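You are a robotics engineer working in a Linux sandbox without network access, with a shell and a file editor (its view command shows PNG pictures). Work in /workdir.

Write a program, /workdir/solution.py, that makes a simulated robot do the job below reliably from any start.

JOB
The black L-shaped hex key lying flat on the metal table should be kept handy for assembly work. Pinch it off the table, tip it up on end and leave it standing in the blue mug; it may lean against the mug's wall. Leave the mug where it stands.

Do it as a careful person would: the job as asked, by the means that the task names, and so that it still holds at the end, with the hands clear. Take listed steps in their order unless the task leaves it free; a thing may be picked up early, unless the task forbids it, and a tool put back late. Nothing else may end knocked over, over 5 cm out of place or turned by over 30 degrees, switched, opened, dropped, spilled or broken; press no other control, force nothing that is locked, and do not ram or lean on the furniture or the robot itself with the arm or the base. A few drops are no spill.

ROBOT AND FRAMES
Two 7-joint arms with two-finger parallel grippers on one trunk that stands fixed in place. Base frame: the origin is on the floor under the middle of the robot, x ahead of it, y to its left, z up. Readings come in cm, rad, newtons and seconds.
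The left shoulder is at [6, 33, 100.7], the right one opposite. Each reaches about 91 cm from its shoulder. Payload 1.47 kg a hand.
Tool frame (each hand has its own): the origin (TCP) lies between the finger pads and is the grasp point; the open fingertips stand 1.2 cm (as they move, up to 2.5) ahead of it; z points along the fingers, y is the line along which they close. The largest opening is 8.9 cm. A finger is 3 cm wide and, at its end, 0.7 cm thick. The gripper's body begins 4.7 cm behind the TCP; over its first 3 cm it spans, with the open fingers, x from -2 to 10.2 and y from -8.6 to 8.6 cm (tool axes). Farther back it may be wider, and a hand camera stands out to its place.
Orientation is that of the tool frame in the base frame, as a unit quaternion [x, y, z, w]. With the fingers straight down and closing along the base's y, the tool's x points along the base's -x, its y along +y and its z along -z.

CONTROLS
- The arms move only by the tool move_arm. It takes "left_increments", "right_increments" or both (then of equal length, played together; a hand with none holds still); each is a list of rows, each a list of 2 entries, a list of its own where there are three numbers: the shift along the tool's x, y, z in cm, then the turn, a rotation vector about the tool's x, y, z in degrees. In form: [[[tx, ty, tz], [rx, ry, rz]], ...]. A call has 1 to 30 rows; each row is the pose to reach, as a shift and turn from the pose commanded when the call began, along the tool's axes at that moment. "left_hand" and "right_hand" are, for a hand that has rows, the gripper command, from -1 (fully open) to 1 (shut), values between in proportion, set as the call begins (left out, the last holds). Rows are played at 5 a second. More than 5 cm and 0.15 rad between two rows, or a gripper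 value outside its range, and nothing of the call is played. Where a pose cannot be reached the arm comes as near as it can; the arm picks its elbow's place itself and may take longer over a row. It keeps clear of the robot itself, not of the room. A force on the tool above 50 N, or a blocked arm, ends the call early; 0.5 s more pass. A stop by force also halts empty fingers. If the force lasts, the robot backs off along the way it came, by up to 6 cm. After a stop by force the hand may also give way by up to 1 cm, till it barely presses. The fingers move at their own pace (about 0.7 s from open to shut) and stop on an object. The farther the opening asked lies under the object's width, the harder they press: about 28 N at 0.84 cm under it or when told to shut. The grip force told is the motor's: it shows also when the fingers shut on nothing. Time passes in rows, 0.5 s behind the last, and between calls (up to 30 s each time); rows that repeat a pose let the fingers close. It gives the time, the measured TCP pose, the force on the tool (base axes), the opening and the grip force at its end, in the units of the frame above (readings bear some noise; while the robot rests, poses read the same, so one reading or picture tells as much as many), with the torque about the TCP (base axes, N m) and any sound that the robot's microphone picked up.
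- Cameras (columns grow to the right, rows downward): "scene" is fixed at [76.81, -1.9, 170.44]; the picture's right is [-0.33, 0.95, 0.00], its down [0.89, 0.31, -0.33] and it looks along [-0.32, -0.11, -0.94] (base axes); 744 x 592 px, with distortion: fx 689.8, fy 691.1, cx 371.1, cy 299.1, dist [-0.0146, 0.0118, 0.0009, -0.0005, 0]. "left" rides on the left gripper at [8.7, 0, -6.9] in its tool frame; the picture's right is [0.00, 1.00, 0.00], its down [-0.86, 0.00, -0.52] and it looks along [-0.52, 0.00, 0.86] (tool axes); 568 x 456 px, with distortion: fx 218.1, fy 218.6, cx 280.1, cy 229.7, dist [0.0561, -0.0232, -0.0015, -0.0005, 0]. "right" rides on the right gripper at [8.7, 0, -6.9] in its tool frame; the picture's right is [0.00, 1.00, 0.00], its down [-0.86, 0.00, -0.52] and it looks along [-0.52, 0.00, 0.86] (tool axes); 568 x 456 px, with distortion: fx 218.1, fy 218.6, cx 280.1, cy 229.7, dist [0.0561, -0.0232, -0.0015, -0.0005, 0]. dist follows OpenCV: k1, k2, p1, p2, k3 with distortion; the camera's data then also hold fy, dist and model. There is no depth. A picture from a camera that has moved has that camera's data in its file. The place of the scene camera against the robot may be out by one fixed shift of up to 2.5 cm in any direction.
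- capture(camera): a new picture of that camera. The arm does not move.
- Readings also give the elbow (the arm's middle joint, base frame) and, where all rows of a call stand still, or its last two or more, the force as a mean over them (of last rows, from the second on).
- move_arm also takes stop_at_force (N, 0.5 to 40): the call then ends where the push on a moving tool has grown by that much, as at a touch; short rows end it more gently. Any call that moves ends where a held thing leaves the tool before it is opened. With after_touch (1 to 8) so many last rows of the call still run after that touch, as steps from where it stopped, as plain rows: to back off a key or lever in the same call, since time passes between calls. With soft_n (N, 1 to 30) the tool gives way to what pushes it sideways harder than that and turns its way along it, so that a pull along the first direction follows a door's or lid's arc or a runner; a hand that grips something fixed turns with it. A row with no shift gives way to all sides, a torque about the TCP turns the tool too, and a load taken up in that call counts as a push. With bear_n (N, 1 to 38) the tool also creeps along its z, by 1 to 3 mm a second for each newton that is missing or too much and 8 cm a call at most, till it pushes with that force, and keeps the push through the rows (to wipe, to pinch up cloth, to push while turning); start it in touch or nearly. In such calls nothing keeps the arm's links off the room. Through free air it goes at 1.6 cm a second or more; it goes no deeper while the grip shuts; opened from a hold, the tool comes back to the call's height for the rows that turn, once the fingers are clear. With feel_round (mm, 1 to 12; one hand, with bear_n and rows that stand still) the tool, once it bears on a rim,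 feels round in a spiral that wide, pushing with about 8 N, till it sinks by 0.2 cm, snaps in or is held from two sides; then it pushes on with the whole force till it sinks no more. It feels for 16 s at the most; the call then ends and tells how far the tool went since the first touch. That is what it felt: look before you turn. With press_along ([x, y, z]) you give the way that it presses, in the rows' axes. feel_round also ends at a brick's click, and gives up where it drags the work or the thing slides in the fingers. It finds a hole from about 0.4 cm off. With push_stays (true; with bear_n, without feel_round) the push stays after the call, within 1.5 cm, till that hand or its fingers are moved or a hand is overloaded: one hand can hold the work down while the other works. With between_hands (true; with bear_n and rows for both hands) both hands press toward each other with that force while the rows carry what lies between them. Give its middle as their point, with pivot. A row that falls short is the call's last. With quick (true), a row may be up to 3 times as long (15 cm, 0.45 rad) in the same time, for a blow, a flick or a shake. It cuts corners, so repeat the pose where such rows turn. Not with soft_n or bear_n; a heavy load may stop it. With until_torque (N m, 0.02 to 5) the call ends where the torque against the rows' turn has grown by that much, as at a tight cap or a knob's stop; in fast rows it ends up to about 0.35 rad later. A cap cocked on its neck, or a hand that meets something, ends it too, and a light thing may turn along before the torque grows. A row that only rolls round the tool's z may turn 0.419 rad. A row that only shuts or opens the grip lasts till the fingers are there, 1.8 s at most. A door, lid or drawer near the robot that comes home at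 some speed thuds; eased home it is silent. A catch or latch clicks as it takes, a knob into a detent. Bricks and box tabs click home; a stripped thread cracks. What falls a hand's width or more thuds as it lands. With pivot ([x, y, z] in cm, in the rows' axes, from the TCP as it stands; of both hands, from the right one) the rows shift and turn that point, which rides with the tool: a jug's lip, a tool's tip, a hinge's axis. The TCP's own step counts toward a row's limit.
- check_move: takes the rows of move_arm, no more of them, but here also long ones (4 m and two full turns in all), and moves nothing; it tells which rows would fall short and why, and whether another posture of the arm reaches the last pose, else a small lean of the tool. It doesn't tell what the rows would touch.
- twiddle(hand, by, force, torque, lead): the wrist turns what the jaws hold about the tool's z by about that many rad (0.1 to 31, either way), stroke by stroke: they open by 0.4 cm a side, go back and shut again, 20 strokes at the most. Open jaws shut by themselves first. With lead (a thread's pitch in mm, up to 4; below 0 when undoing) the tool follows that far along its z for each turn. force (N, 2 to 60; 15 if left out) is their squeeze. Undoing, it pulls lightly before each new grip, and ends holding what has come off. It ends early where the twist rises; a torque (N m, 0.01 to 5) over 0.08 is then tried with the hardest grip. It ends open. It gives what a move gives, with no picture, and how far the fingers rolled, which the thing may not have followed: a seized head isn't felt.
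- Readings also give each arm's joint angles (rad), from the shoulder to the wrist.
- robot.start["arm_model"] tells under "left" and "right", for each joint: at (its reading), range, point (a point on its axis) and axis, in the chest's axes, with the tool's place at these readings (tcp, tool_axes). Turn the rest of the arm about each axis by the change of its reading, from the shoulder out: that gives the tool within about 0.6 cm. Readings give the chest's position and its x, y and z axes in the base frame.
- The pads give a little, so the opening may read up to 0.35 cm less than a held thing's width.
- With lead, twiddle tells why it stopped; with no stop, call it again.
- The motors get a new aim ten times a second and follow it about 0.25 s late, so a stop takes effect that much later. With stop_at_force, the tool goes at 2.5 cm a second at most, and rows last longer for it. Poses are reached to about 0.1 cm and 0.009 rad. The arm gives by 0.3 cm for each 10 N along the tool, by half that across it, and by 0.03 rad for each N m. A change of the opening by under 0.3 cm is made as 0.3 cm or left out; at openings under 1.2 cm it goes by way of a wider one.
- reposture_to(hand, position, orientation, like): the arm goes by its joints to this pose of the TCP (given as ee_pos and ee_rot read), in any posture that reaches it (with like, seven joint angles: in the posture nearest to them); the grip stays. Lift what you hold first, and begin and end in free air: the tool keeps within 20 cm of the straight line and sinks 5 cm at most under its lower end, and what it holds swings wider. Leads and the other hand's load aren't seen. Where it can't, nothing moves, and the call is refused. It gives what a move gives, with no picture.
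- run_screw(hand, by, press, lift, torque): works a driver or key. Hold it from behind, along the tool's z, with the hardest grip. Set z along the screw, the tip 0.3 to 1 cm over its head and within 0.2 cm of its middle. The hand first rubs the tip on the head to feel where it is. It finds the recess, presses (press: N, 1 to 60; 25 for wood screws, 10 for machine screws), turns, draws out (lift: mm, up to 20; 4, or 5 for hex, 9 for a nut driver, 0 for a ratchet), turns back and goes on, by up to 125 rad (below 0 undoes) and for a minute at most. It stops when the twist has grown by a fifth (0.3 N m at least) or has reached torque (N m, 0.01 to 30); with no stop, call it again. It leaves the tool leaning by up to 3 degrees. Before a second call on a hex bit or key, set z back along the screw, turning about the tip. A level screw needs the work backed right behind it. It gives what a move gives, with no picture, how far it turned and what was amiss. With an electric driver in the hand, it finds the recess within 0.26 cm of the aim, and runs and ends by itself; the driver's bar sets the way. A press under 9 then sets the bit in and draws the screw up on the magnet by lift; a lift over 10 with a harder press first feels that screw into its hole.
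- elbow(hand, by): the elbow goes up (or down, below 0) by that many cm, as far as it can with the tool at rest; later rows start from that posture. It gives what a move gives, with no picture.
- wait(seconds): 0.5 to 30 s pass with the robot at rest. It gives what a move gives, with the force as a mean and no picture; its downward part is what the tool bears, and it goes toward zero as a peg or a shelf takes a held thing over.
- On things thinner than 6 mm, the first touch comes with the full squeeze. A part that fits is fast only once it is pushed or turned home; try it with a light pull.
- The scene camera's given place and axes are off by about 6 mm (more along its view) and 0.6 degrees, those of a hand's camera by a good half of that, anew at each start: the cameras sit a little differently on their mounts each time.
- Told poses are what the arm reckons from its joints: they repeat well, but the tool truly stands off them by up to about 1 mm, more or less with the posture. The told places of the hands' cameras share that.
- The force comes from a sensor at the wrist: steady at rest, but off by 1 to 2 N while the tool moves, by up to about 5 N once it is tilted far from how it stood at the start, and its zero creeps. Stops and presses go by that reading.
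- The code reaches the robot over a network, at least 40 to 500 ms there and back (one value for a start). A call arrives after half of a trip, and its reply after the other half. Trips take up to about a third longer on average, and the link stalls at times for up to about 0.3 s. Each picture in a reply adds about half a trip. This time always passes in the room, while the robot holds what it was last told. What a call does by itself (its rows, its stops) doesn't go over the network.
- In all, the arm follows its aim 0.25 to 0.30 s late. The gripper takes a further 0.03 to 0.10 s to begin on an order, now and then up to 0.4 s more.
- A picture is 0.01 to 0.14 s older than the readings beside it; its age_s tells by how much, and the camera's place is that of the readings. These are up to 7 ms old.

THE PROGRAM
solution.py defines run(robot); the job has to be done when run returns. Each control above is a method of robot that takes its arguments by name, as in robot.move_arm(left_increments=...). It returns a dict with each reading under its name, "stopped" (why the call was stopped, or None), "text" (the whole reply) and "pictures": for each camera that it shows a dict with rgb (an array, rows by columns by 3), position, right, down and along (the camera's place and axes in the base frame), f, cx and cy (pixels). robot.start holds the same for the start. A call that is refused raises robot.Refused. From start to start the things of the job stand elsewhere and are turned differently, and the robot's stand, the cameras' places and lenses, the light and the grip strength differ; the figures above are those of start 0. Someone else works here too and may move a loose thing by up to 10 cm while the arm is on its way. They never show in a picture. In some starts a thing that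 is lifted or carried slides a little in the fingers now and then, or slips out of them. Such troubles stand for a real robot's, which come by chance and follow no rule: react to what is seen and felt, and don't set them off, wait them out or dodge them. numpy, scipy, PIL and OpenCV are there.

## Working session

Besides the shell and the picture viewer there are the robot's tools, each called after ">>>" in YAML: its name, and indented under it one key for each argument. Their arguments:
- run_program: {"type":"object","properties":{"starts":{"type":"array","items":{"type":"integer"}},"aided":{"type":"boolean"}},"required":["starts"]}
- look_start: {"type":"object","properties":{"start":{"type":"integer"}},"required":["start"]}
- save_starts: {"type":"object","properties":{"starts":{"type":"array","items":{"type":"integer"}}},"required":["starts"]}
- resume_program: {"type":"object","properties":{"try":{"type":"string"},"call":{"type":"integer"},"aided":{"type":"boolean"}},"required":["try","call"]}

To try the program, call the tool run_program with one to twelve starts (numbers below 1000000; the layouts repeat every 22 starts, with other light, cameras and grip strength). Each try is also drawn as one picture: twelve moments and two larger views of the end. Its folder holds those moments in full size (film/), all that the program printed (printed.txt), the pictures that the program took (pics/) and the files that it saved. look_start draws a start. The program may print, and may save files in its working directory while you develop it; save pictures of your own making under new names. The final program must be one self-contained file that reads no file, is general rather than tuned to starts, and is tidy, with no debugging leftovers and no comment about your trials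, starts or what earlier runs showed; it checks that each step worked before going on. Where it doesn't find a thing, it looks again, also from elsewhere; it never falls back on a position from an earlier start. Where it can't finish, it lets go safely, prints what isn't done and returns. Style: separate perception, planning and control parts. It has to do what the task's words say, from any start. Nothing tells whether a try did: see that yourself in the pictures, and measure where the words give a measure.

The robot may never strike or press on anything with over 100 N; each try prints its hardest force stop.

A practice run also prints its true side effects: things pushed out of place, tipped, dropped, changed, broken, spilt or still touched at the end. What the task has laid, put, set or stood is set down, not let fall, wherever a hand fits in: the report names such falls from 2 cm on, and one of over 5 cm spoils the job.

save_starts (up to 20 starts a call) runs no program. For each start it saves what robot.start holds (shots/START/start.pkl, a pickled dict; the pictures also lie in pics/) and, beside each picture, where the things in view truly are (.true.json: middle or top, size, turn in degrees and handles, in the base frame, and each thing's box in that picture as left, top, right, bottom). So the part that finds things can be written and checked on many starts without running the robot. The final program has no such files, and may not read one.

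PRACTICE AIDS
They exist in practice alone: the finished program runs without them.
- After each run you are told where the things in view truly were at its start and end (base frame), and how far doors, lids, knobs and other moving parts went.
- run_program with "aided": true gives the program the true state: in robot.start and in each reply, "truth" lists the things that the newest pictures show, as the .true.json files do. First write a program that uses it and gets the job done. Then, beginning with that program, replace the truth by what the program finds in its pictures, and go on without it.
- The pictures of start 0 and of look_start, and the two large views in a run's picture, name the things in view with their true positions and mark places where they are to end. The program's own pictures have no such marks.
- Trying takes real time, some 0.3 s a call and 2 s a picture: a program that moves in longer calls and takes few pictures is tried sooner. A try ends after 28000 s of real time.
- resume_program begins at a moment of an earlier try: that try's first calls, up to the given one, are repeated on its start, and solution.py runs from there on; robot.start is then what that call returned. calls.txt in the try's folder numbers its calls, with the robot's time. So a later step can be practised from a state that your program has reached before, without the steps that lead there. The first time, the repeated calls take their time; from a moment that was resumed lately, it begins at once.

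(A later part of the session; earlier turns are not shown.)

View /tmp/m0.png

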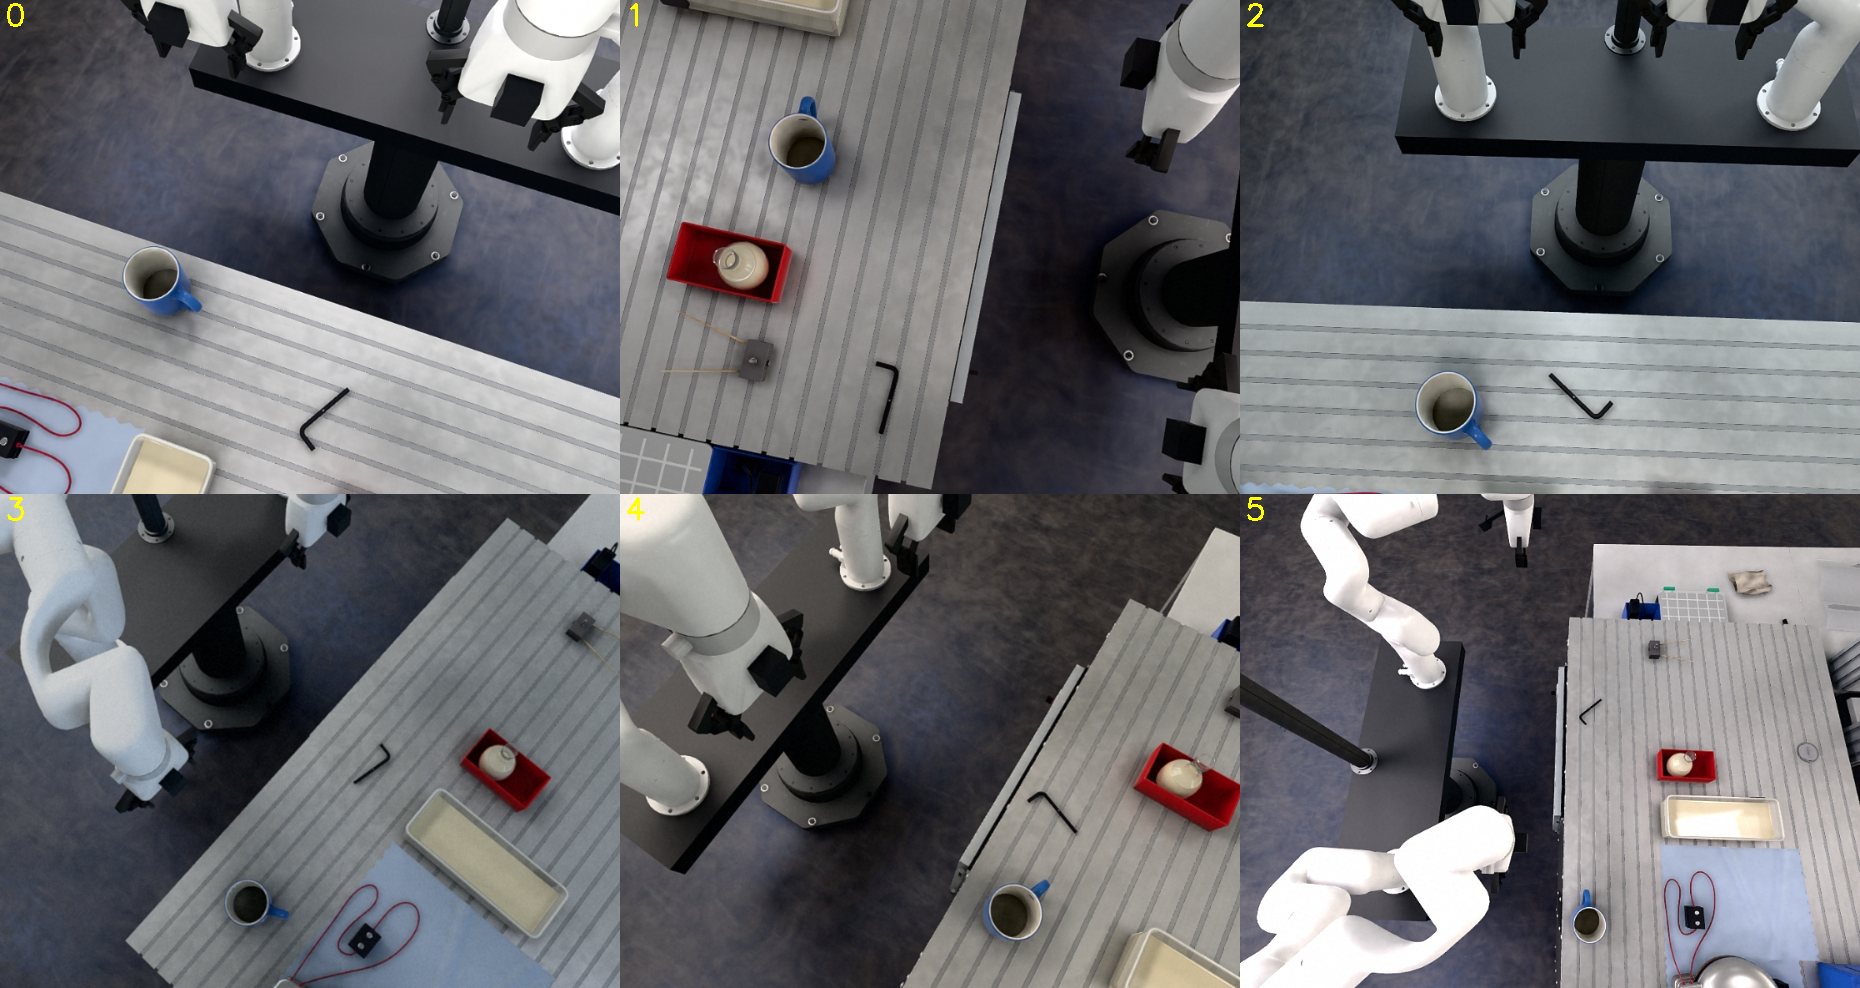

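View /tmp/m1.png

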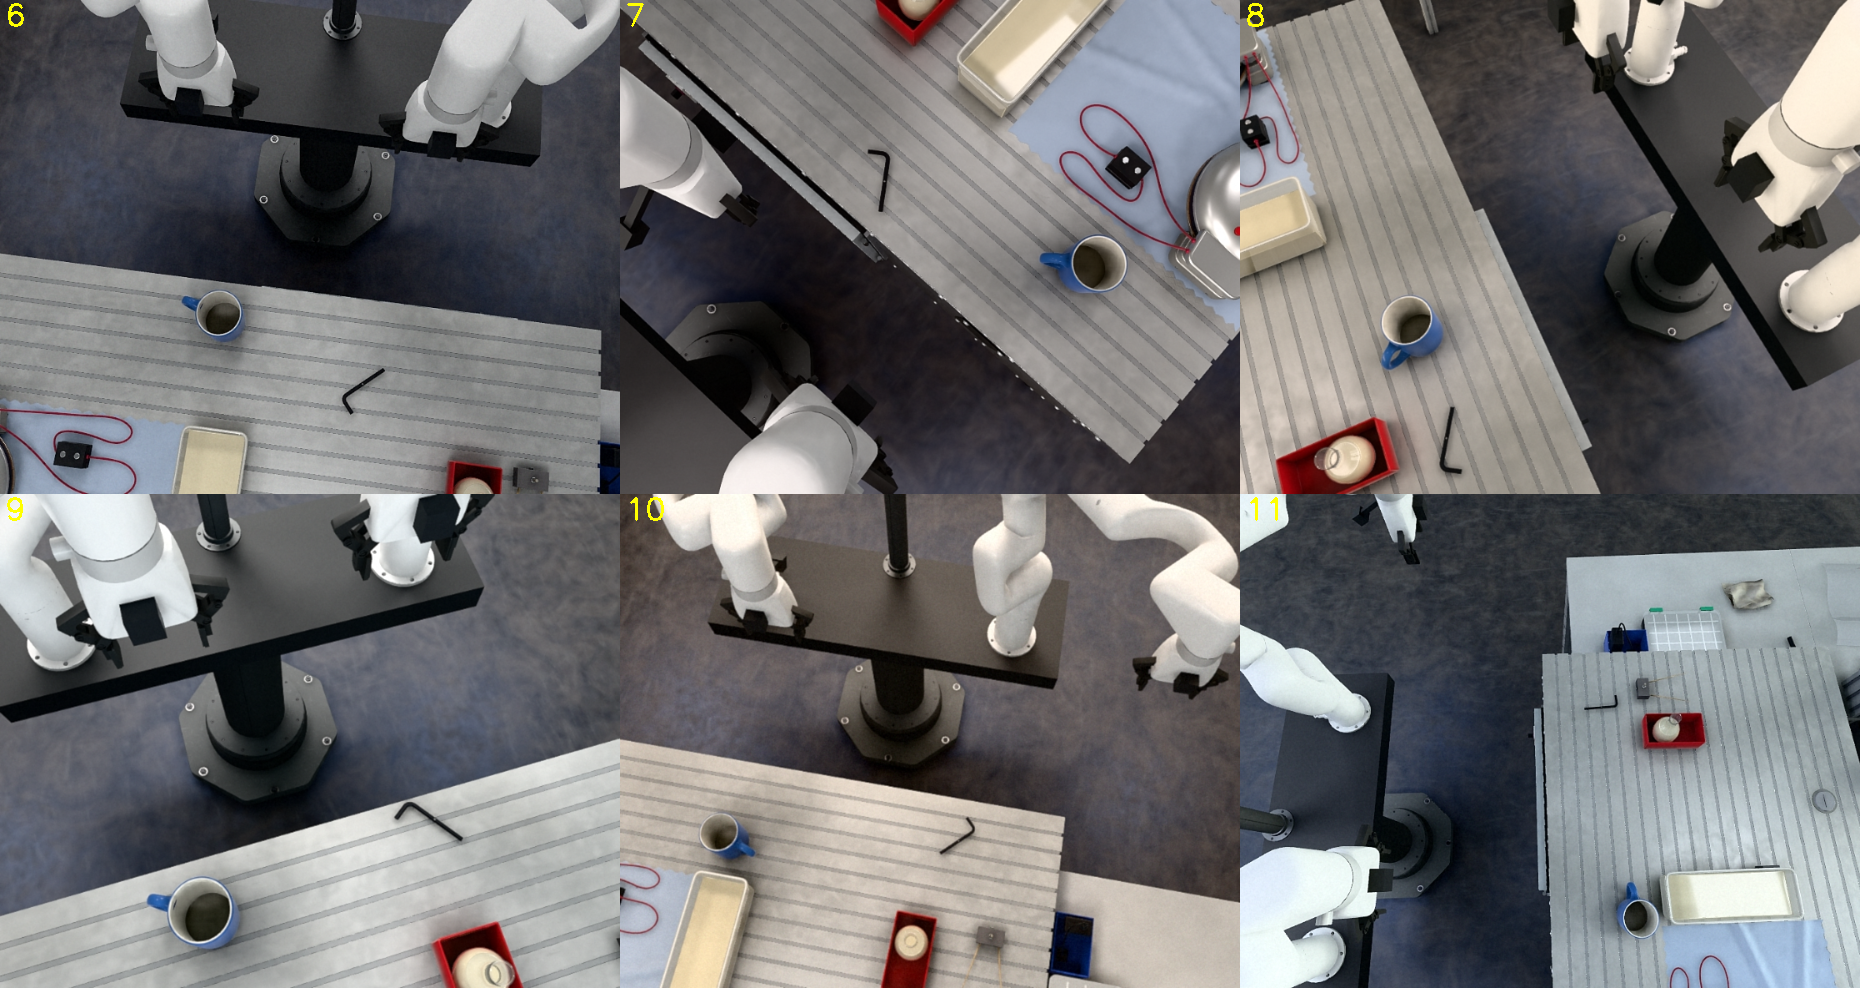

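View /tmp/m2.png

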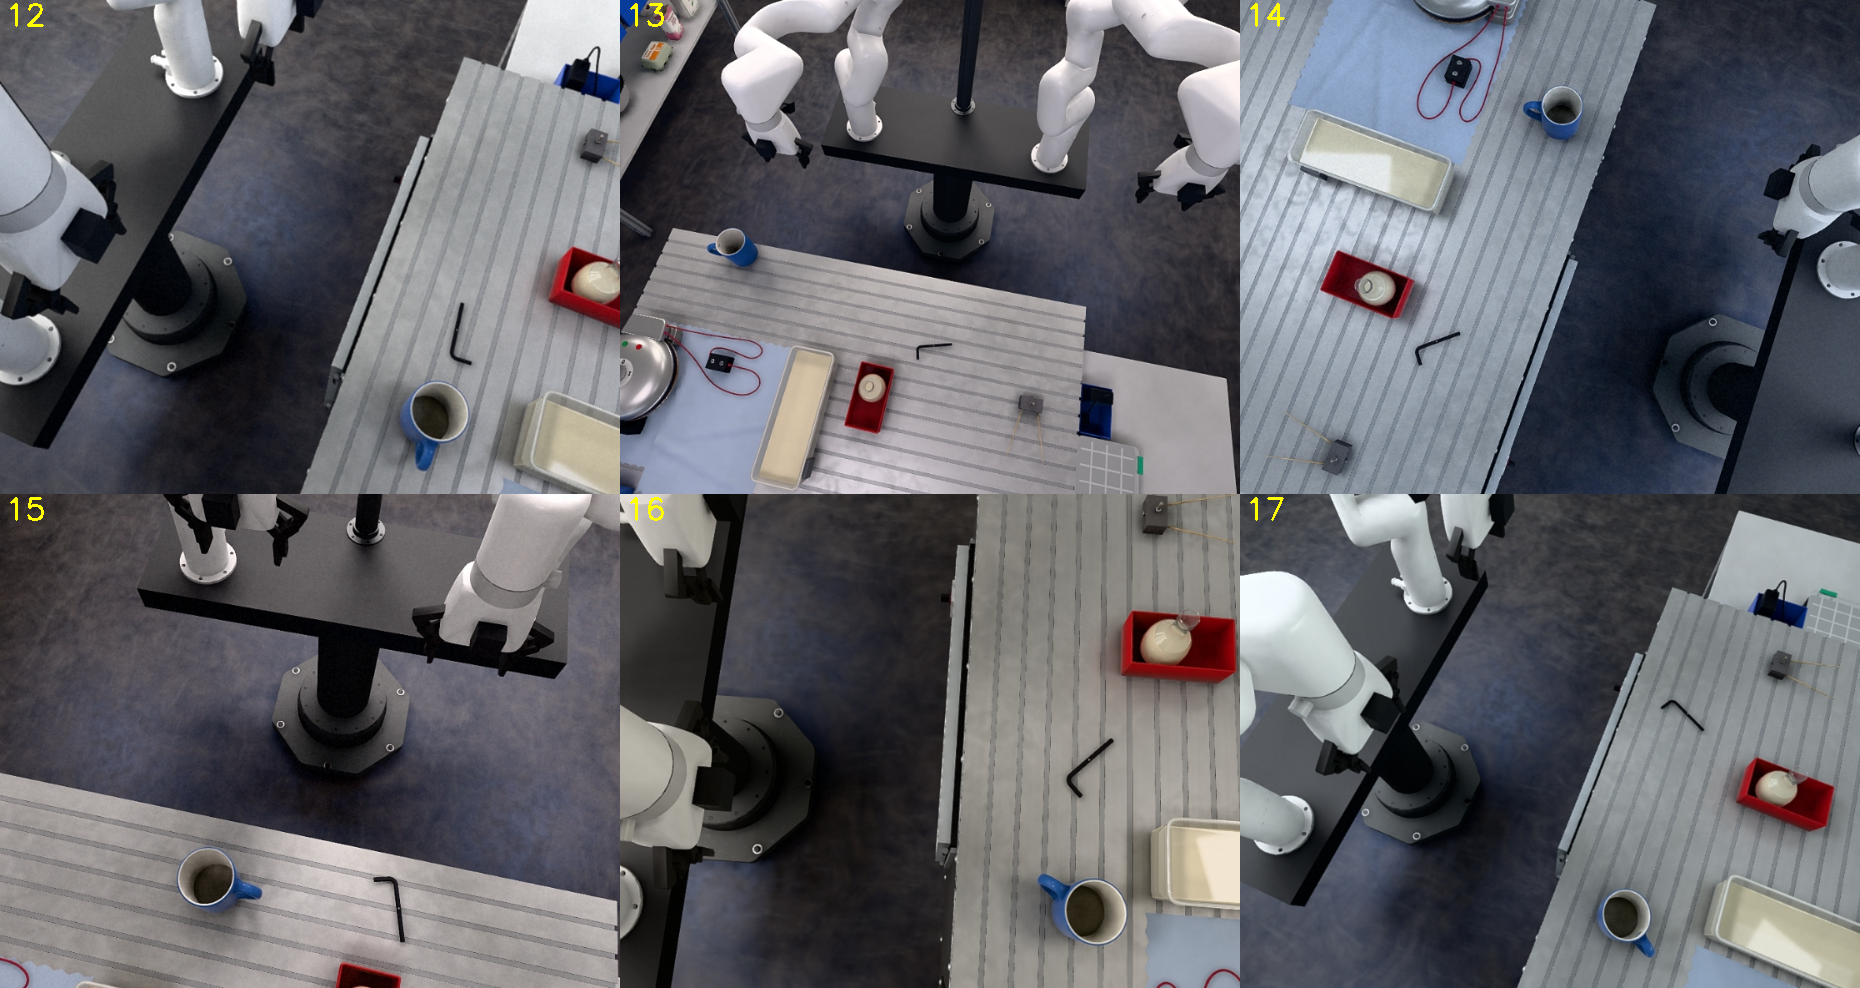

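View /tmp/m3.png

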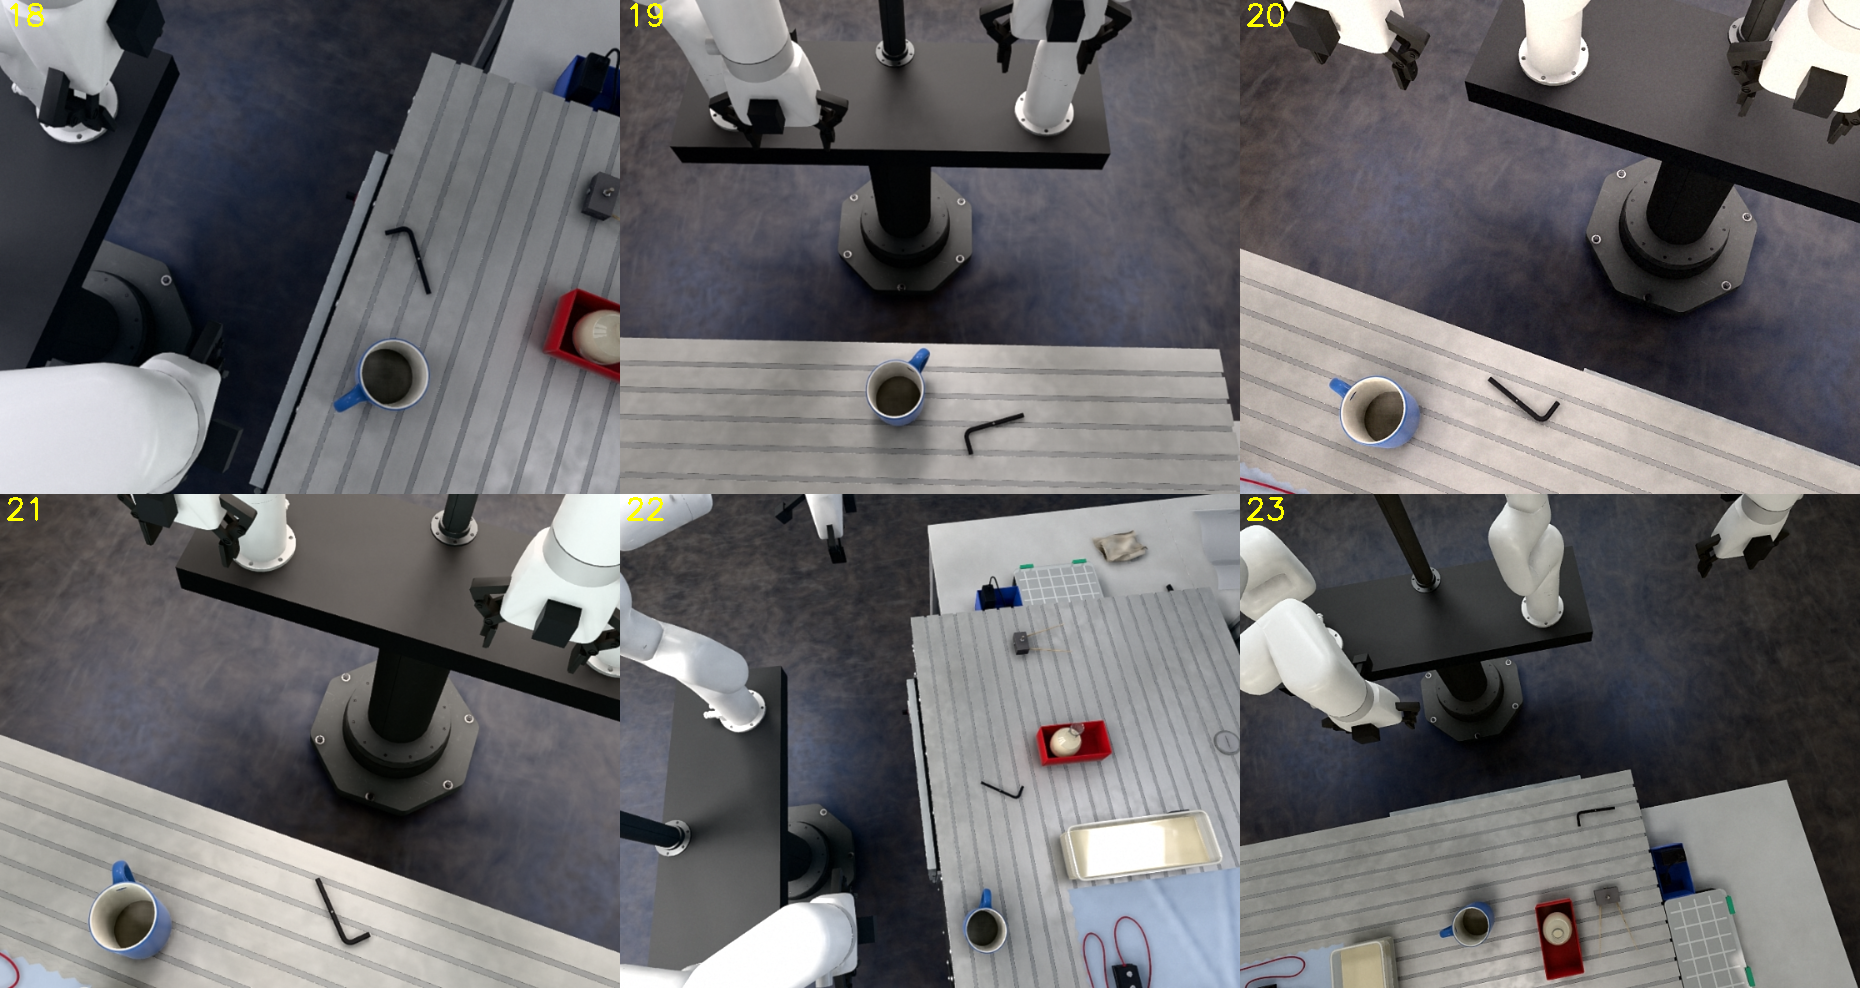

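```bash
mkdir -p /workdir/dev && cd /workdir/dev && cat > lib0.py <<'E'
import numpy as np, cv2, pickle
from scipy.spatial.transform import Rotation as Rot
def pose_of(r, side):
    return np.array(r[side+'_ee_pos'],float), Rot.from_quat(r[side+'_ee_rot']).as_matrix()
def frame(z, x):
    z=np.array(z,float); z/=np.linalg.norm(z); x=np.array(x,float); x=x-z*(x@z); x/=np.linalg.norm(x)
    return np.column_stack([x,np.cross(z,x),z])
class H:
    def __init__(s, robot): s.robot=robot; s.r=robot.start
    def rows(s, side, p, R, step=4.0, ang=0.13):
        p0,R0=pose_of(s.r,side)
        d=R0.T@(np.array(p,float)-p0); w=Rot.from_matrix(R0.T@R).as_rotvec()
        n=max(1,int(np.ceil(max(np.linalg.norm(d)/step,np.linalg.norm(w)/ang))))
        return [[(d*k/n).tolist(),np.degrees(w*k/n).tolist()] for k in range(1,n+1)]
    def go(s, side, p, R, hand=None, step=4.0, ang=0.13, **kw):
        while True:
            rows=s.rows(side,p,R,step,ang)
            a={side+'_increments':rows[:30]}
            if hand is not None: a[side+'_hand']=hand
            s.r=s.robot.move_arm(**a,**kw)
            if len(rows)<=30 or s.r['stopped']: break
        q,Q=pose_of(s.r,side)
        print('go',side,np.round(p,2),'->',q,'ang err %.2f'%np.degrees(np.linalg.norm(Rot.from_matrix(Q.T@R).as_rotvec())),'stop',s.r['stopped'],'w',s.r[side+'_grip_width'],'gf',s.r[side+'_gripper_force'],'F',s.r[side+'_wrist_force'],'q',s.r[side+'_joint angles'],'pics',list(s.r.get('pictures',{})))
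        return s.r
    def grip(s, side, v, n=4):
        s.r=s.robot.move_arm(**{side+'_increments':[[[0,0,0],[0,0,0]]]*n, side+'_hand':v})
        print('grip',v,'w',s.r[side+'_grip_width'],'gf',s.r[side+'_gripper_force'],'F',s.r[side+'_wrist_force'],s.r[side+'_ee_pos'])
        return s.r
    def snap(s, cam, name):
        r=s.robot.capture(camera=cam)
        pickle.dump(dict(cap=r,last={k:v for k,v in s.r.items() if k!='pictures'}),open(name+'.pkl','wb'))
        return r
E
cat > e1.py <<'E'
def run(robot):
    h=H(robot)
    DOWN=frame([0,0,-1],[-1,0,0])
    Rz=lambda a: Rot.from_euler('z',a,degrees=True).as_matrix()
    # side view of the right gripper under the scene camera
    h.go('left',[35,35,117],DOWN)
    print(h.r['text'])
    h.go('right',[50,-25,115],Rz(-90)@DOWN)
    R=frame([0.7,0.7,0],[-0.7,0.7,0])
    print(robot.check_move(right_increments=h.rows('right',[67,-3,138],R))['text'])
    h.go('right',[67,-3,138],R)
    r=h.snap('scene','side_open'); print(r.keys()); print(r['text'])
    h.grip('right',1.0)
    h.snap('scene','side_shut')
    h.snap('right','own_shut')
    R=frame([0.7,0.7,0],[0,0,1])
    h.go('right',[67,-3,138],R)
    h.snap('scene','top_shut')
    for v in (0.8,0.6,0.4,0.0):
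        h.grip('right',v)
    h.grip('right',0.5)
    h.snap('scene','top_half')
    h.snap('right','own_half')
    # fingertip offset
    R=frame([0,0,-1],[1,0,0])
    h.go('right',[62,-10,105],R,hand=1.0)
    h.go('right',[62,-10,89],R)
    h.go('right',[62,-10,85],R,step=0.2,stop_at_force=3)
    print(h.r['text'])
    h.go('right',[62,-10,89],R,hand=0.5)
    h.go('right',[62,-10,85],R,step=0.2,stop_at_force=3)
    R=frame([1,0,-1],[1,0,1])
    h.go('right',[62,-10,92],R,hand=1.0)
    h.go('right',[62,-10,89],R)
    h.go('right',[62,-10,85],R,step=0.2,stop_at_force=3)
    h.go('right',[62,-10,92],R)
E
cat lib0.py e1.py > ../solution.py
```

```text
(no output)
```

>>> run_program:
  starts: [0]
  aided: true

```text
start 0: the program ran to its end; ended at 41 s after 26 calls; force stops 0; side effects: none; picture: runs/003_start0/film.png
truly, at the start (base frame, cm): large hex key middle [71.3, 0.8, 85.3], turned -32.0 degrees; mug top [61.6, -28.6, 85.7], turned 76.0 degrees; mug middle [62.0, -26.9, 89.7], turned 76.0 degrees
truly, at the end (base frame, cm): large hex key middle [71.3, 0.8, 85.3], turned -32.0 degrees; mug top [61.6, -28.6, 85.7], turned 76.0 degrees; mug middle [62.0, -26.9, 89.7], turned 76.0 degrees; round flask middle [86.8, 8.0, 91.8], turned -90.0 degrees; small bin middle [88.8, 8.0, 87.8], turned -91.0 degrees; batter tub middle [95.8, -16.4, 89.5], turned -90.0 degrees; front pull cord middle [83.7, -42.6, 86.1]; lid pull block middle [88.5, -41.2, 86.8], turned -90.0 degrees; rear pull cord middle [90.4, -41.0, 86.2]
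topped in row 10 (right hand): the force on the tool changed by as much as was asked; the commanded pose now lies on the row's line, as far along as the tool got w 0.0 gf 22.8 F [0.0, -0.4, 0.0] q [2.864, -0.752, -2.231, 1.538, -0.628, 1.164, 0.759] pics []
time: 31.1
left_ee_pos: [34.95, 35.0, 116.99]
left_ee_rot: [0.001, 1.0, 0.001, 0.0]
left_wrist_force: [-0.1, -0.1, -0.1]
left_torque: [0.02, -0.02, 0.0]
left_grip_width: 8.87
left_gripper_force: 0.0
left_joint angles: [0.506, -0.613, -0.34, 1.955, -0.199, 1.768, -2.96]
left_elbow: [-4.3, 40.69, 127.5]
right_ee_pos: [62.07, -9.96, 87.52]
right_ee_rot: [1.0, -0.002, 0.001, 0.0]
right_wrist_force: [0.0, -0.4, 0.0]
right_torque: [0.04, 0.02, 0.0]
right_grip_width: 0.0
right_gripper_force: 22.8
right_joint angles: [2.864, -0.752, -2.231, 1.538, -0.628, 1.164, 0.759]
right_elbow: [28.61, -35.09, 119.9]
right joints allow a turn about the tool's z of: [2.443, -4.014]
chest position: [-0.01, 0.01, 100.71]
chest axes: [[1.0, 0.0, 0.0], [0.0, 1.0, 0.0], [0.0, 0.0, 1.0]]
stopped in row 10 (right hand): the force on the tool changed by as much as was asked; the commanded pose now lies on the row's line, as far along as the tool got
go right [ 62 -10  89] -> [61.91 -9.99 88.99] ang err 0.34 stop None w 2.21 gf 0.0 F [0.2, 0.6, 0.2] q [2.854, -0.735, -2.211, 1.525, -0.616, 1.196, 0.744] pics []
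go right [ 62 -10  85] -> [ 62.   -10.01  87.6 ] ang err 0.34 stop stopped in row 9 (right hand): the force on the tool changed by as much as was asked; the commanded pose now lies on the row's line, as far along as the tool got w 2.21 gf 0.1 F [0.0, -0.1, 1.5] q [2.855, -0.756, -2.218, 1.538, -0.635, 1.171, 0.754] pics []
go right [ 62 -10  92] -> [ 61.96 -10.01  91.95] ang err 0.34 stop None w 0.0 gf 22.2 F [-0.1, 0.4, -0.3] q [2.697, -0.36, -2.224, 2.096, -1.567, 0.51, 1.679] pics []
go right [ 62 -10  89] -> [ 62.04 -10.01  89.03] ang err 0.26 stop None w 0.0 gf 22.5 F [0.3, -0.2, -0.3] q [2.686, -0.461, -2.194, 2.094, -1.721, 0.576, 1.775] pics []
go right [ 62 -10  85] -> [62.03 -9.97 87.85] ang err 0.26 stop stopped in row 9 (right hand): the force on the tool changed by as much as was asked; the commanded pose now lies on the row's line, as far along as the tool got w 0.0 gf 22.8 F [-0.1, 0.4, 0.8] q [2.697, -0.494, -2.201, 2.093, -1.77, 0.592, 1.81] pics []
go right [ 62 -10  92] -> [61.96 -9.98 91.96] ang err 0.26 stop None w 0.0 gf 22.5 F [0.2, 0.2, -0.2] q [2.611, -0.403, -2.121, 2.1, -1.609, 0.555, 1.684] pics []
```

```bash
cd /workdir/runs/003_start0; ls . pics; head -c 5000 printed.txt | cut -c1-260 | grep -v "^left_\|^right_\|^chest"; cat calls.txt | cut -c1-150 | head -8; python3 - <<'E'
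import pickle,cv2,numpy as np
g=lambda n,c: pickle.load(open(n+'.pkl','rb'))['cap']['pictures'][c]['rgb'][:,:,::-1]
a=np.hstack([g('side_open','scene'),g('side_shut','scene')]); b=np.hstack([g('top_shut','scene'),g('top_half','scene')])
cv2.imwrite('/tmp/a.png',np.vstack([a,b])); cv2.imwrite('/tmp/b.png',np.hstack([g('own_shut','right'),g('own_half','right')]))
E
```

```text
.:
calls.txt
film
film.png
own_half.pkl
own_shut.pkl
pics
printed.txt
side_open.pkl
side_shut.pkl
solution.py
top_half.pkl
top_shut.pkl

pics:
000_left.json
000_left.png
000_right.json
000_right.png
000_scene.json
000_scene.png
006_scene.json
006_scene.png
008_scene.json
008_scene.png
009_right.json
009_right.png
011_scene.json
011_scene.png
018_scene.json
018_scene.png
019_right.json
019_right.png
go left [ 35  35 117] -> [ 34.93  34.93 117.01] ang err 0.23 stop None w 8.87 gf 0.0 F [0.2, -0.5, -0.3] q [0.508, -0.613, -0.342, 1.955, -0.197, 1.768, -2.962] pics []
time: 2.2
left joints allow a turn about the tool's z of: [1.396, -6.283]
go right [ 50 -25 115] -> [ 50.05 -25.01 115.03] ang err 0.30 stop None w 8.87 gf 0.1 F [0.0, 0.1, -0.1] q [1.129, -0.101, -0.883, 1.581, -0.079, 1.628, -1.323] pics []
every row is in reach
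go right [ 67  -3 138] -> [ 66.77  -2.95 138.13] ang err 0.46 stop None w 8.87 gf 0.1 F [0.1, 0.2, 0.7] q [2.34, -0.527, -1.548, 1.62, 0.063, -0.042, -2.162] pics []
dict_keys(['stopped', 'text', 'taken', 'truth', 'pictures'])
taken
grip 1.0 w 0.0 gf 21.7 F [0.1, 0.4, 0.0] [66.78, -2.96, 138.06]
go right [ 67  -3 138] -> [ 67.11  -2.99 137.98] ang err 0.18 stop None w 0.0 gf 21.5 F [0.0, 0.9, -0.1] q [2.389, -0.382, -1.627, 1.539, 0.803, 0.033, -1.185] pics []
grip 0.8 w 0.99 gf 0.1 F [-0.5, 0.5, 0.2] [67.03, -2.94, 138.05]
grip 0.6 w 1.8 gf 0.0 F [-0.4, 0.7, 0.2] [67.03, -2.94, 138.05]
grip 0.4 w 2.69 gf 0.0 F [-0.1, 0.9, 0.3] [67.03, -2.94, 138.05]
grip 0.0 w 4.49 gf 0.0 F [-0.4, 0.7, 0.2] [67.03, -2.94, 138.05]
grip 0.5 w 2.21 gf 0.1 F [-0.4, 0.5, 0.3] [67.03, -2.94, 138.05]
go right [ 62 -10 105] -> [ 62.02 -10.02 104.96] ang err 0.34 stop None w 0.0 gf 22.3 F [0.7, -0.1, -0.5] q [2.964, -0.649, -2.187, 1.133, -0.517, 1.592, 0.66] pics []
go right [ 62 -10  89] -> [ 62.   -10.    88.97] ang err 0.36 stop None w 0.0 gf 22.2 F [0.3, -0.1, 0.0] q [2.862, -0.731, -2.224, 1.524, -0.609, 1.19, 0.738] pics []
go right [ 62 -10  85] -> [62.07 -9.96 87.52] ang err 0.26 stop stopped in row 10 (right hand): the force on the tool changed by as much as was asked; the commanded pose now lies on the row's line, as far along as the tool got w 0.0 gf 22.8 F [0.0, -0.4, 0.0] 
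time: 31.1
right joints allow a turn about the tool's z of: [2.443, -4.014]
stopped in row 10 (right hand): the force on the tool changed by as much as was asked; the commanded pose now lies on the row's line, as far along as the tool got
go right [ 62 -10  89] -> [61.91 -9.99 88.99] ang err 0.34 stop None w 2.21 gf 0.0 F [0.2, 0.6, 0.2] q [2.854, -0.735, -2.211, 1.525, -0.616, 1.196, 0.744] pics []
go right [ 62 -10  85] -> [ 62.   -10.01  87.6 ] ang err 0.34 stop stopped in row 9 (right hand): the force on the tool changed by as much as was asked; the commanded pose now lies on the row's line, as far along as the tool got w 2.21 gf 0.1 F [0.0, -0.1, 1.5
go right [ 62 -10  92] -> [ 61.96 -10.01  91.95] ang err 0.34 stop None w 0.0 gf 22.2 F [-0.1, 0.4, -0.3] q [2.697, -0.36, -2.224, 2.096, -1.567, 0.51, 1.679] pics []
go right [ 62 -10  89] -> [ 62.04 -10.01  89.03] ang err 0.26 stop None w 0.0 gf 22.5 F [0.3, -0.2, -0.3] q [2.686, -0.461, -2.194, 2.094, -1.721, 0.576, 1.775] pics []
go right [ 62 -10  85] -> [62.03 -9.97 87.85] ang err 0.26 stop stopped in row 9 (right hand): the force on the tool changed by as much as was asked; the commanded pose now lies on the row's line, as far along as the tool got w 0.0 gf 22.8 F [-0.1, 0.4, 0.8] q
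go right [ 62 -10  92] -> [61.96 -9.98 91.96] ang err 0.26 stop None w 0.0 gf 22.5 F [0.2, 0.2, -0.2] q [2.611, -0.403, -2.121, 2.1, -1.609, 0.555, 1.684] pics []
1 2.2 s move_arm
2 5.5 s move_arm
3 5.6 s check_move
4 9.0 s move_arm
5 9.0 s capture
6 11.5 s move_arm
7 11.5 s capture
8 11.6 s capture
```

View /tmp/a.png

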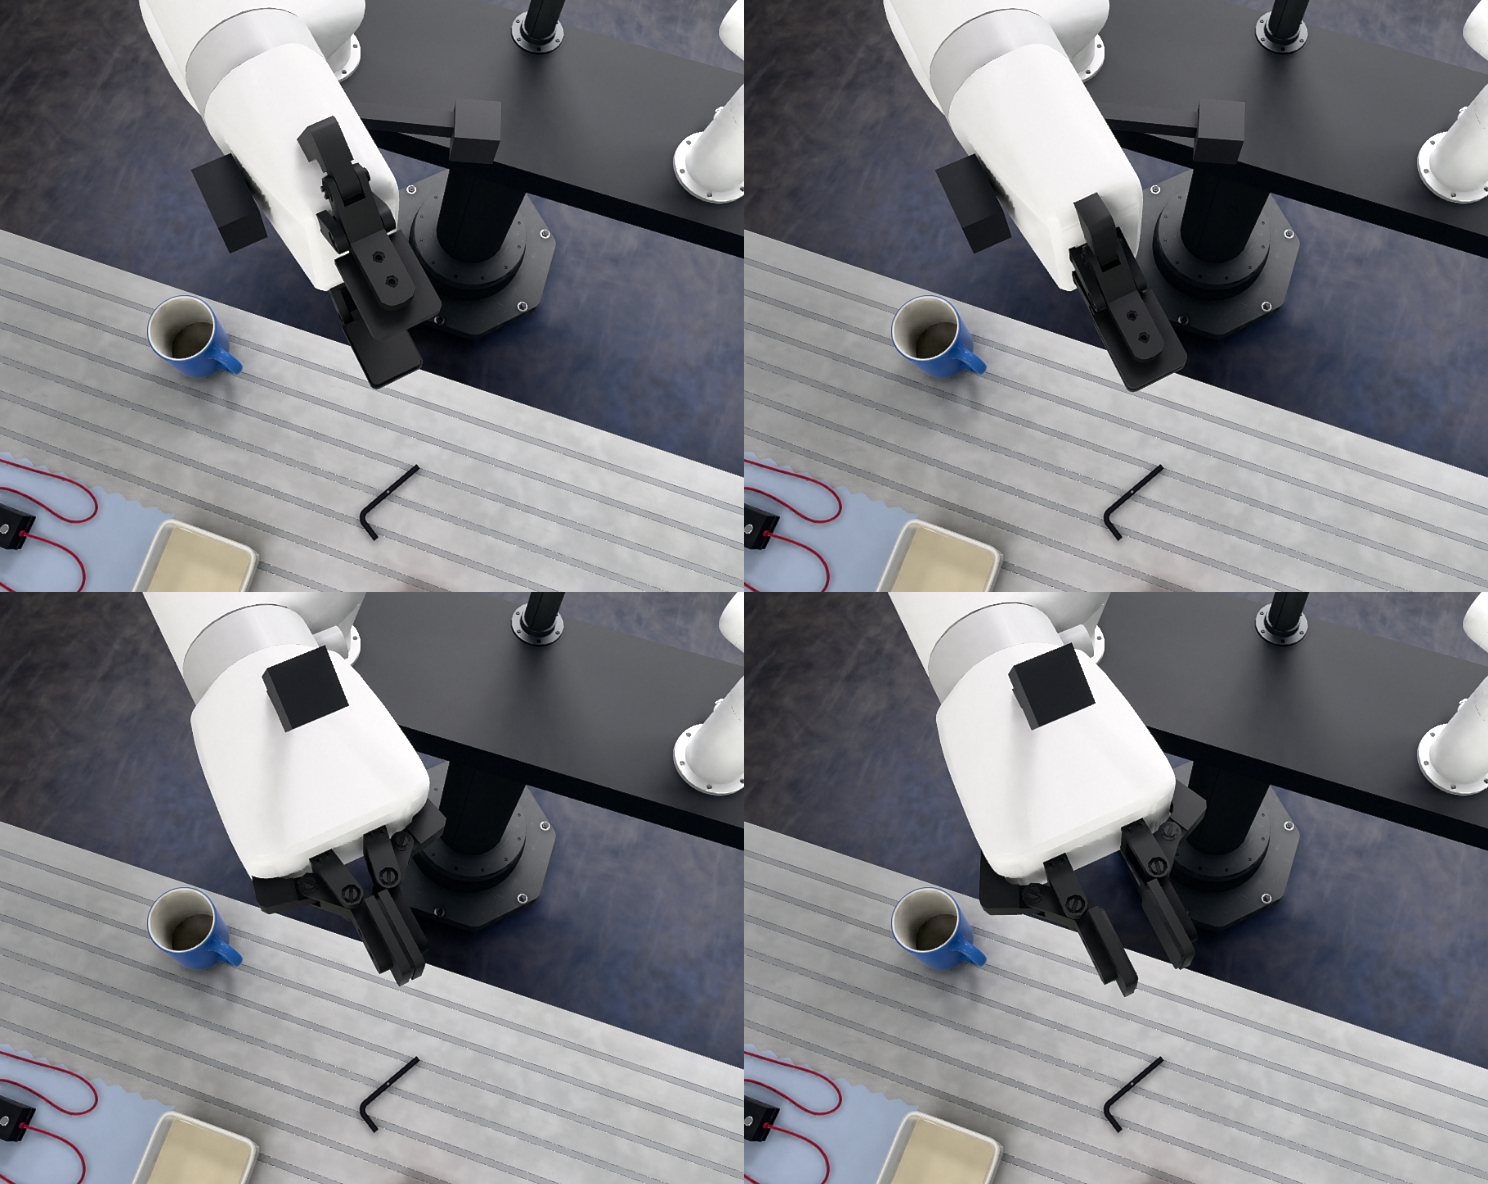

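View /tmp/b.png

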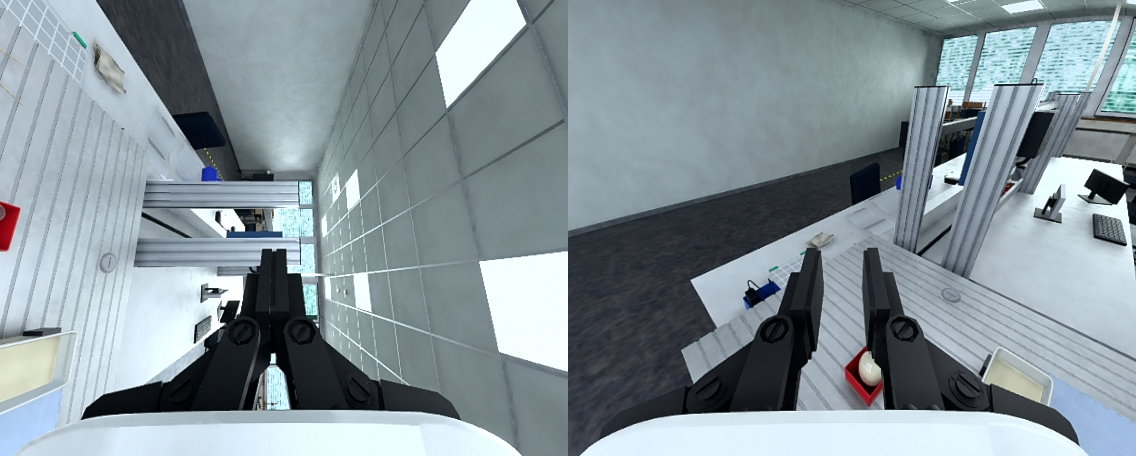

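```bash
cd /workdir/runs/003_start0; python3 - <<'E'
import pickle,cv2,numpy as np
from scipy.spatial.transform import Rotation as Rot
def meas(n,pts,axis,val):
    d=pickle.load(open(n+'.pkl','rb')); c=d['cap']['pictures']['scene']; r=d['last']
    p=np.array(r['right_ee_pos']); R=Rot.from_quat(r['right_ee_rot']).as_matrix()
    o=R.T@(c['position']-p)
    for name,(u,v,*w) in pts.items():
        ray=R.T@(c['right']*(u-c['cx'])/c['f']+c['down']*(v-c['cy'])/c['fy']+c['along'])
        vv=w[0] if w else val
        print(n,name,np.round(o+ray*(vv-o[axis])/ray[axis],2))
    print('cam in tool',o)
X=744
meas('side_shut',{'tipA':(1130-X,392,0),'tipB':(1189-X,364,0),'boxA':(936-X,169,-1.5),'boxB':(973-X,154,-1.5),'boxC':(962-X,223,-1.5),'boxD':(974-X,251,1.5),'boxE':(1010-X,237,1.5),'camA':(1199-X,101,-1.5),'camB':(1244-X,101,-1.5),'camC':(1245-X,141,-1.5),'camD':(1239-X,162,1.5),'camE':(1194-X,161,1.5),'bodyfrontA':(1060-X,290,4),'bodyfrontB':(1140-X,250,4),'flangeA':(948-X,117,0),'flangeB':(1055-X,55,0),'ringA':(929-X,75,0),'padback':(1085-X,312,-0.5)},1,0)
Y=592
meas('top_shut',{'tipA':(401,987-Y,-1.5),'tipB':(424,975-Y,-1.5),'tipA+':(392,975-Y,1.5),'ribA':(375,960-Y,0.8),'ribB':(430,935-Y,0),'knA':(258,912-Y,0),'knB':(445,825-Y,0),'jointA':(340,905-Y,0.8),'jointB':(420,868-Y,0),'bodyA':(252,876-Y,2),'bodyB':(428,795-Y,2),'bodyC':(191,715-Y,1),'camA':(278,668-Y,10),'camB':(326,646-Y,10),'camC':(349,705-Y,10)},0,0)
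E
```

```text
side_shut tipA [-2.73  0.    2.01]
side_shut tipB [0.43 0.   2.05]
side_shut boxA [ -6.64  -1.5  -14.35]
side_shut boxB [ -4.42  -1.5  -14.33]
side_shut boxC [ -6.58  -1.5  -10.6 ]
side_shut boxD [-6.61  1.5  -7.29]
side_shut boxE [-4.74  1.5  -7.2 ]
side_shut camA [  8.71  -1.5  -11.8 ]
side_shut camB [ 11.05  -1.5  -10.64]
side_shut camC [ 9.77 -1.5  -8.28]
side_shut camD [ 7.44  1.5  -5.9 ]
side_shut camE [ 5.4   1.5  -6.97]
side_shut bodyfrontA [-3.91  4.   -2.66]
side_shut bodyfrontB [ 0.1   4.   -2.81]
side_shut flangeA [ -4.86   0.   -16.12]
side_shut flangeB [  2.15   0.   -17.29]
side_shut ringA [ -4.8    0.   -19.19]
side_shut padback [-2.88 -0.5  -2.72]
cam in tool [-6.40970176 32.33410388  7.97560968]
top_shut tipA [-1.5   1.69  1.99]
top_shut tipB [-1.5   0.38  1.95]
top_shut tipA+ [1.5  2.19 1.8 ]
top_shut ribA [0.8  2.5  0.68]
top_shut ribB [ 0.   -0.55  0.57]
top_shut knA [ 0.    6.54 -4.2 ]
top_shut knB [ 0.   -3.97 -4.31]
top_shut jointA [ 0.8   2.83 -2.5 ]
top_shut jointB [ 0.   -1.72 -2.76]
top_shut bodyA [ 2.    6.07 -5.25]
top_shut bodyB [ 2.   -3.37 -5.37]
top_shut bodyC [  1.     5.45 -15.52]
top_shut camA [10.    1.81 -9.43]
top_shut camB [10.   -0.3  -9.55]
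top_shut camC [10.    0.05 -6.7 ]
cam in tool [32.48639599  6.06331221  7.53657886]
```

```bash
cd /workdir/dev && cat > kin.py <<'E'
class ArmModel:
    def __init__(self, start, side):
        m = start["arm_model"][side]
        chest = np.array(start["chest axes"], float).T
        origin = np.array(start["chest position"], float)
        self.q0 = np.array(m["at"], float)
        self.low, self.high = np.array(m["range"], float).T
        self.points = np.array(m["point"], float) @ chest.T + origin
        axes = np.array(m["axis"], float) @ chest.T
        self.axes = axes / np.linalg.norm(axes, axis=1, keepdims=True)
        self.tcp = chest @ np.array(m["tcp"], float) + origin
        self.tool = chest @ np.array(m["tool_axes"], float).T
        self.shoulder = self.points[0]
    def forward(self, q):
        q = np.atleast_2d(q); n = len(q)
        turn, shift = np.tile(np.eye(3), (n, 1, 1)), np.zeros((n, 3))
        points, axes = np.empty((n, 7, 3)), np.empty((n, 7, 3))
        for j in range(7):
            points[:, j] = turn @ self.points[j] + shift
            axes[:, j] = turn @ self.axes[j]
            turn = turn @ Rot.from_rotvec(np.outer(q[:, j] - self.q0[j], self.axes[j])).as_matrix()
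            shift = points[:, j] - turn @ self.points[j]
        return turn @ self.tcp + shift, turn @ self.tool, points, axes
E
cat > /tmp/k.py <<'E'
exec(open('/workdir/dev/lib0.py').read()); exec(open('/workdir/dev/kin.py').read())
np.set_printoptions(precision=2,suppress=True,linewidth=150)
for i in (0,5):
  s=pickle.load(open(f'/workdir/shots/{i}/start.pkl','rb'))
  for side in ('left','right'):
    a=ArmModel(s,side); p,R,P,A=a.forward(np.zeros(7))
    print(side,p,R[0].T.ravel()); print(np.hstack([P[0],A[0]]))
s=pickle.load(open(f'/workdir/shots/0/start.pkl','rb'))
a=ArmModel(s,'right'); p,R,P,A=a.forward([2.697, -0.494, -2.201, 2.093, -1.77, 0.592, 1.81]); print(p,R[0].T)
E
python3 /tmp/k.py | head -16;  python3 /tmp/k.py | tail -3
```

```text
left [[ -4.1   33.   188.94]] [-1.  0. -0. -0. -1. -0. -0. -0.  1.]
[[  6.    33.01 100.71   0.     0.    -1.  ]
 [  6.    33.01 100.71   0.     1.     0.  ]
 [  5.99  33.01 130.01   0.     0.    -1.  ]
 [ 11.24  33.   130.01   0.     1.    -0.  ]
 [  3.49  33.01 164.26  -0.     0.    -1.  ]
 [  3.49  33.01 164.26   0.     1.    -0.  ]
 [ -4.1   33.01 173.96   0.     0.    -1.  ]]
right [[ -4.1  -32.97 188.95]] [-1. -0.  0.  0. -1.  0.  0.  0.  1.]
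[[  5.98 -32.99 100.71   0.     0.     1.  ]
 [  5.98 -32.99 100.71   0.     1.     0.  ]
 [  5.98 -32.99 130.01   0.     0.     1.  ]
 [ 11.23 -32.99 130.01   0.     1.    -0.  ]
 [  3.49 -32.98 164.27   0.     0.     1.  ]
 [  3.49 -32.98 164.27   0.     1.    -0.  ]
 [ -4.1  -32.98 173.97   0.     0.     1.  ]]
[[61.95 -9.88 87.8 ]] [[ 0.71  0.    0.71]
 [ 0.   -1.    0.  ]
 [ 0.71 -0.   -0.71]]
```

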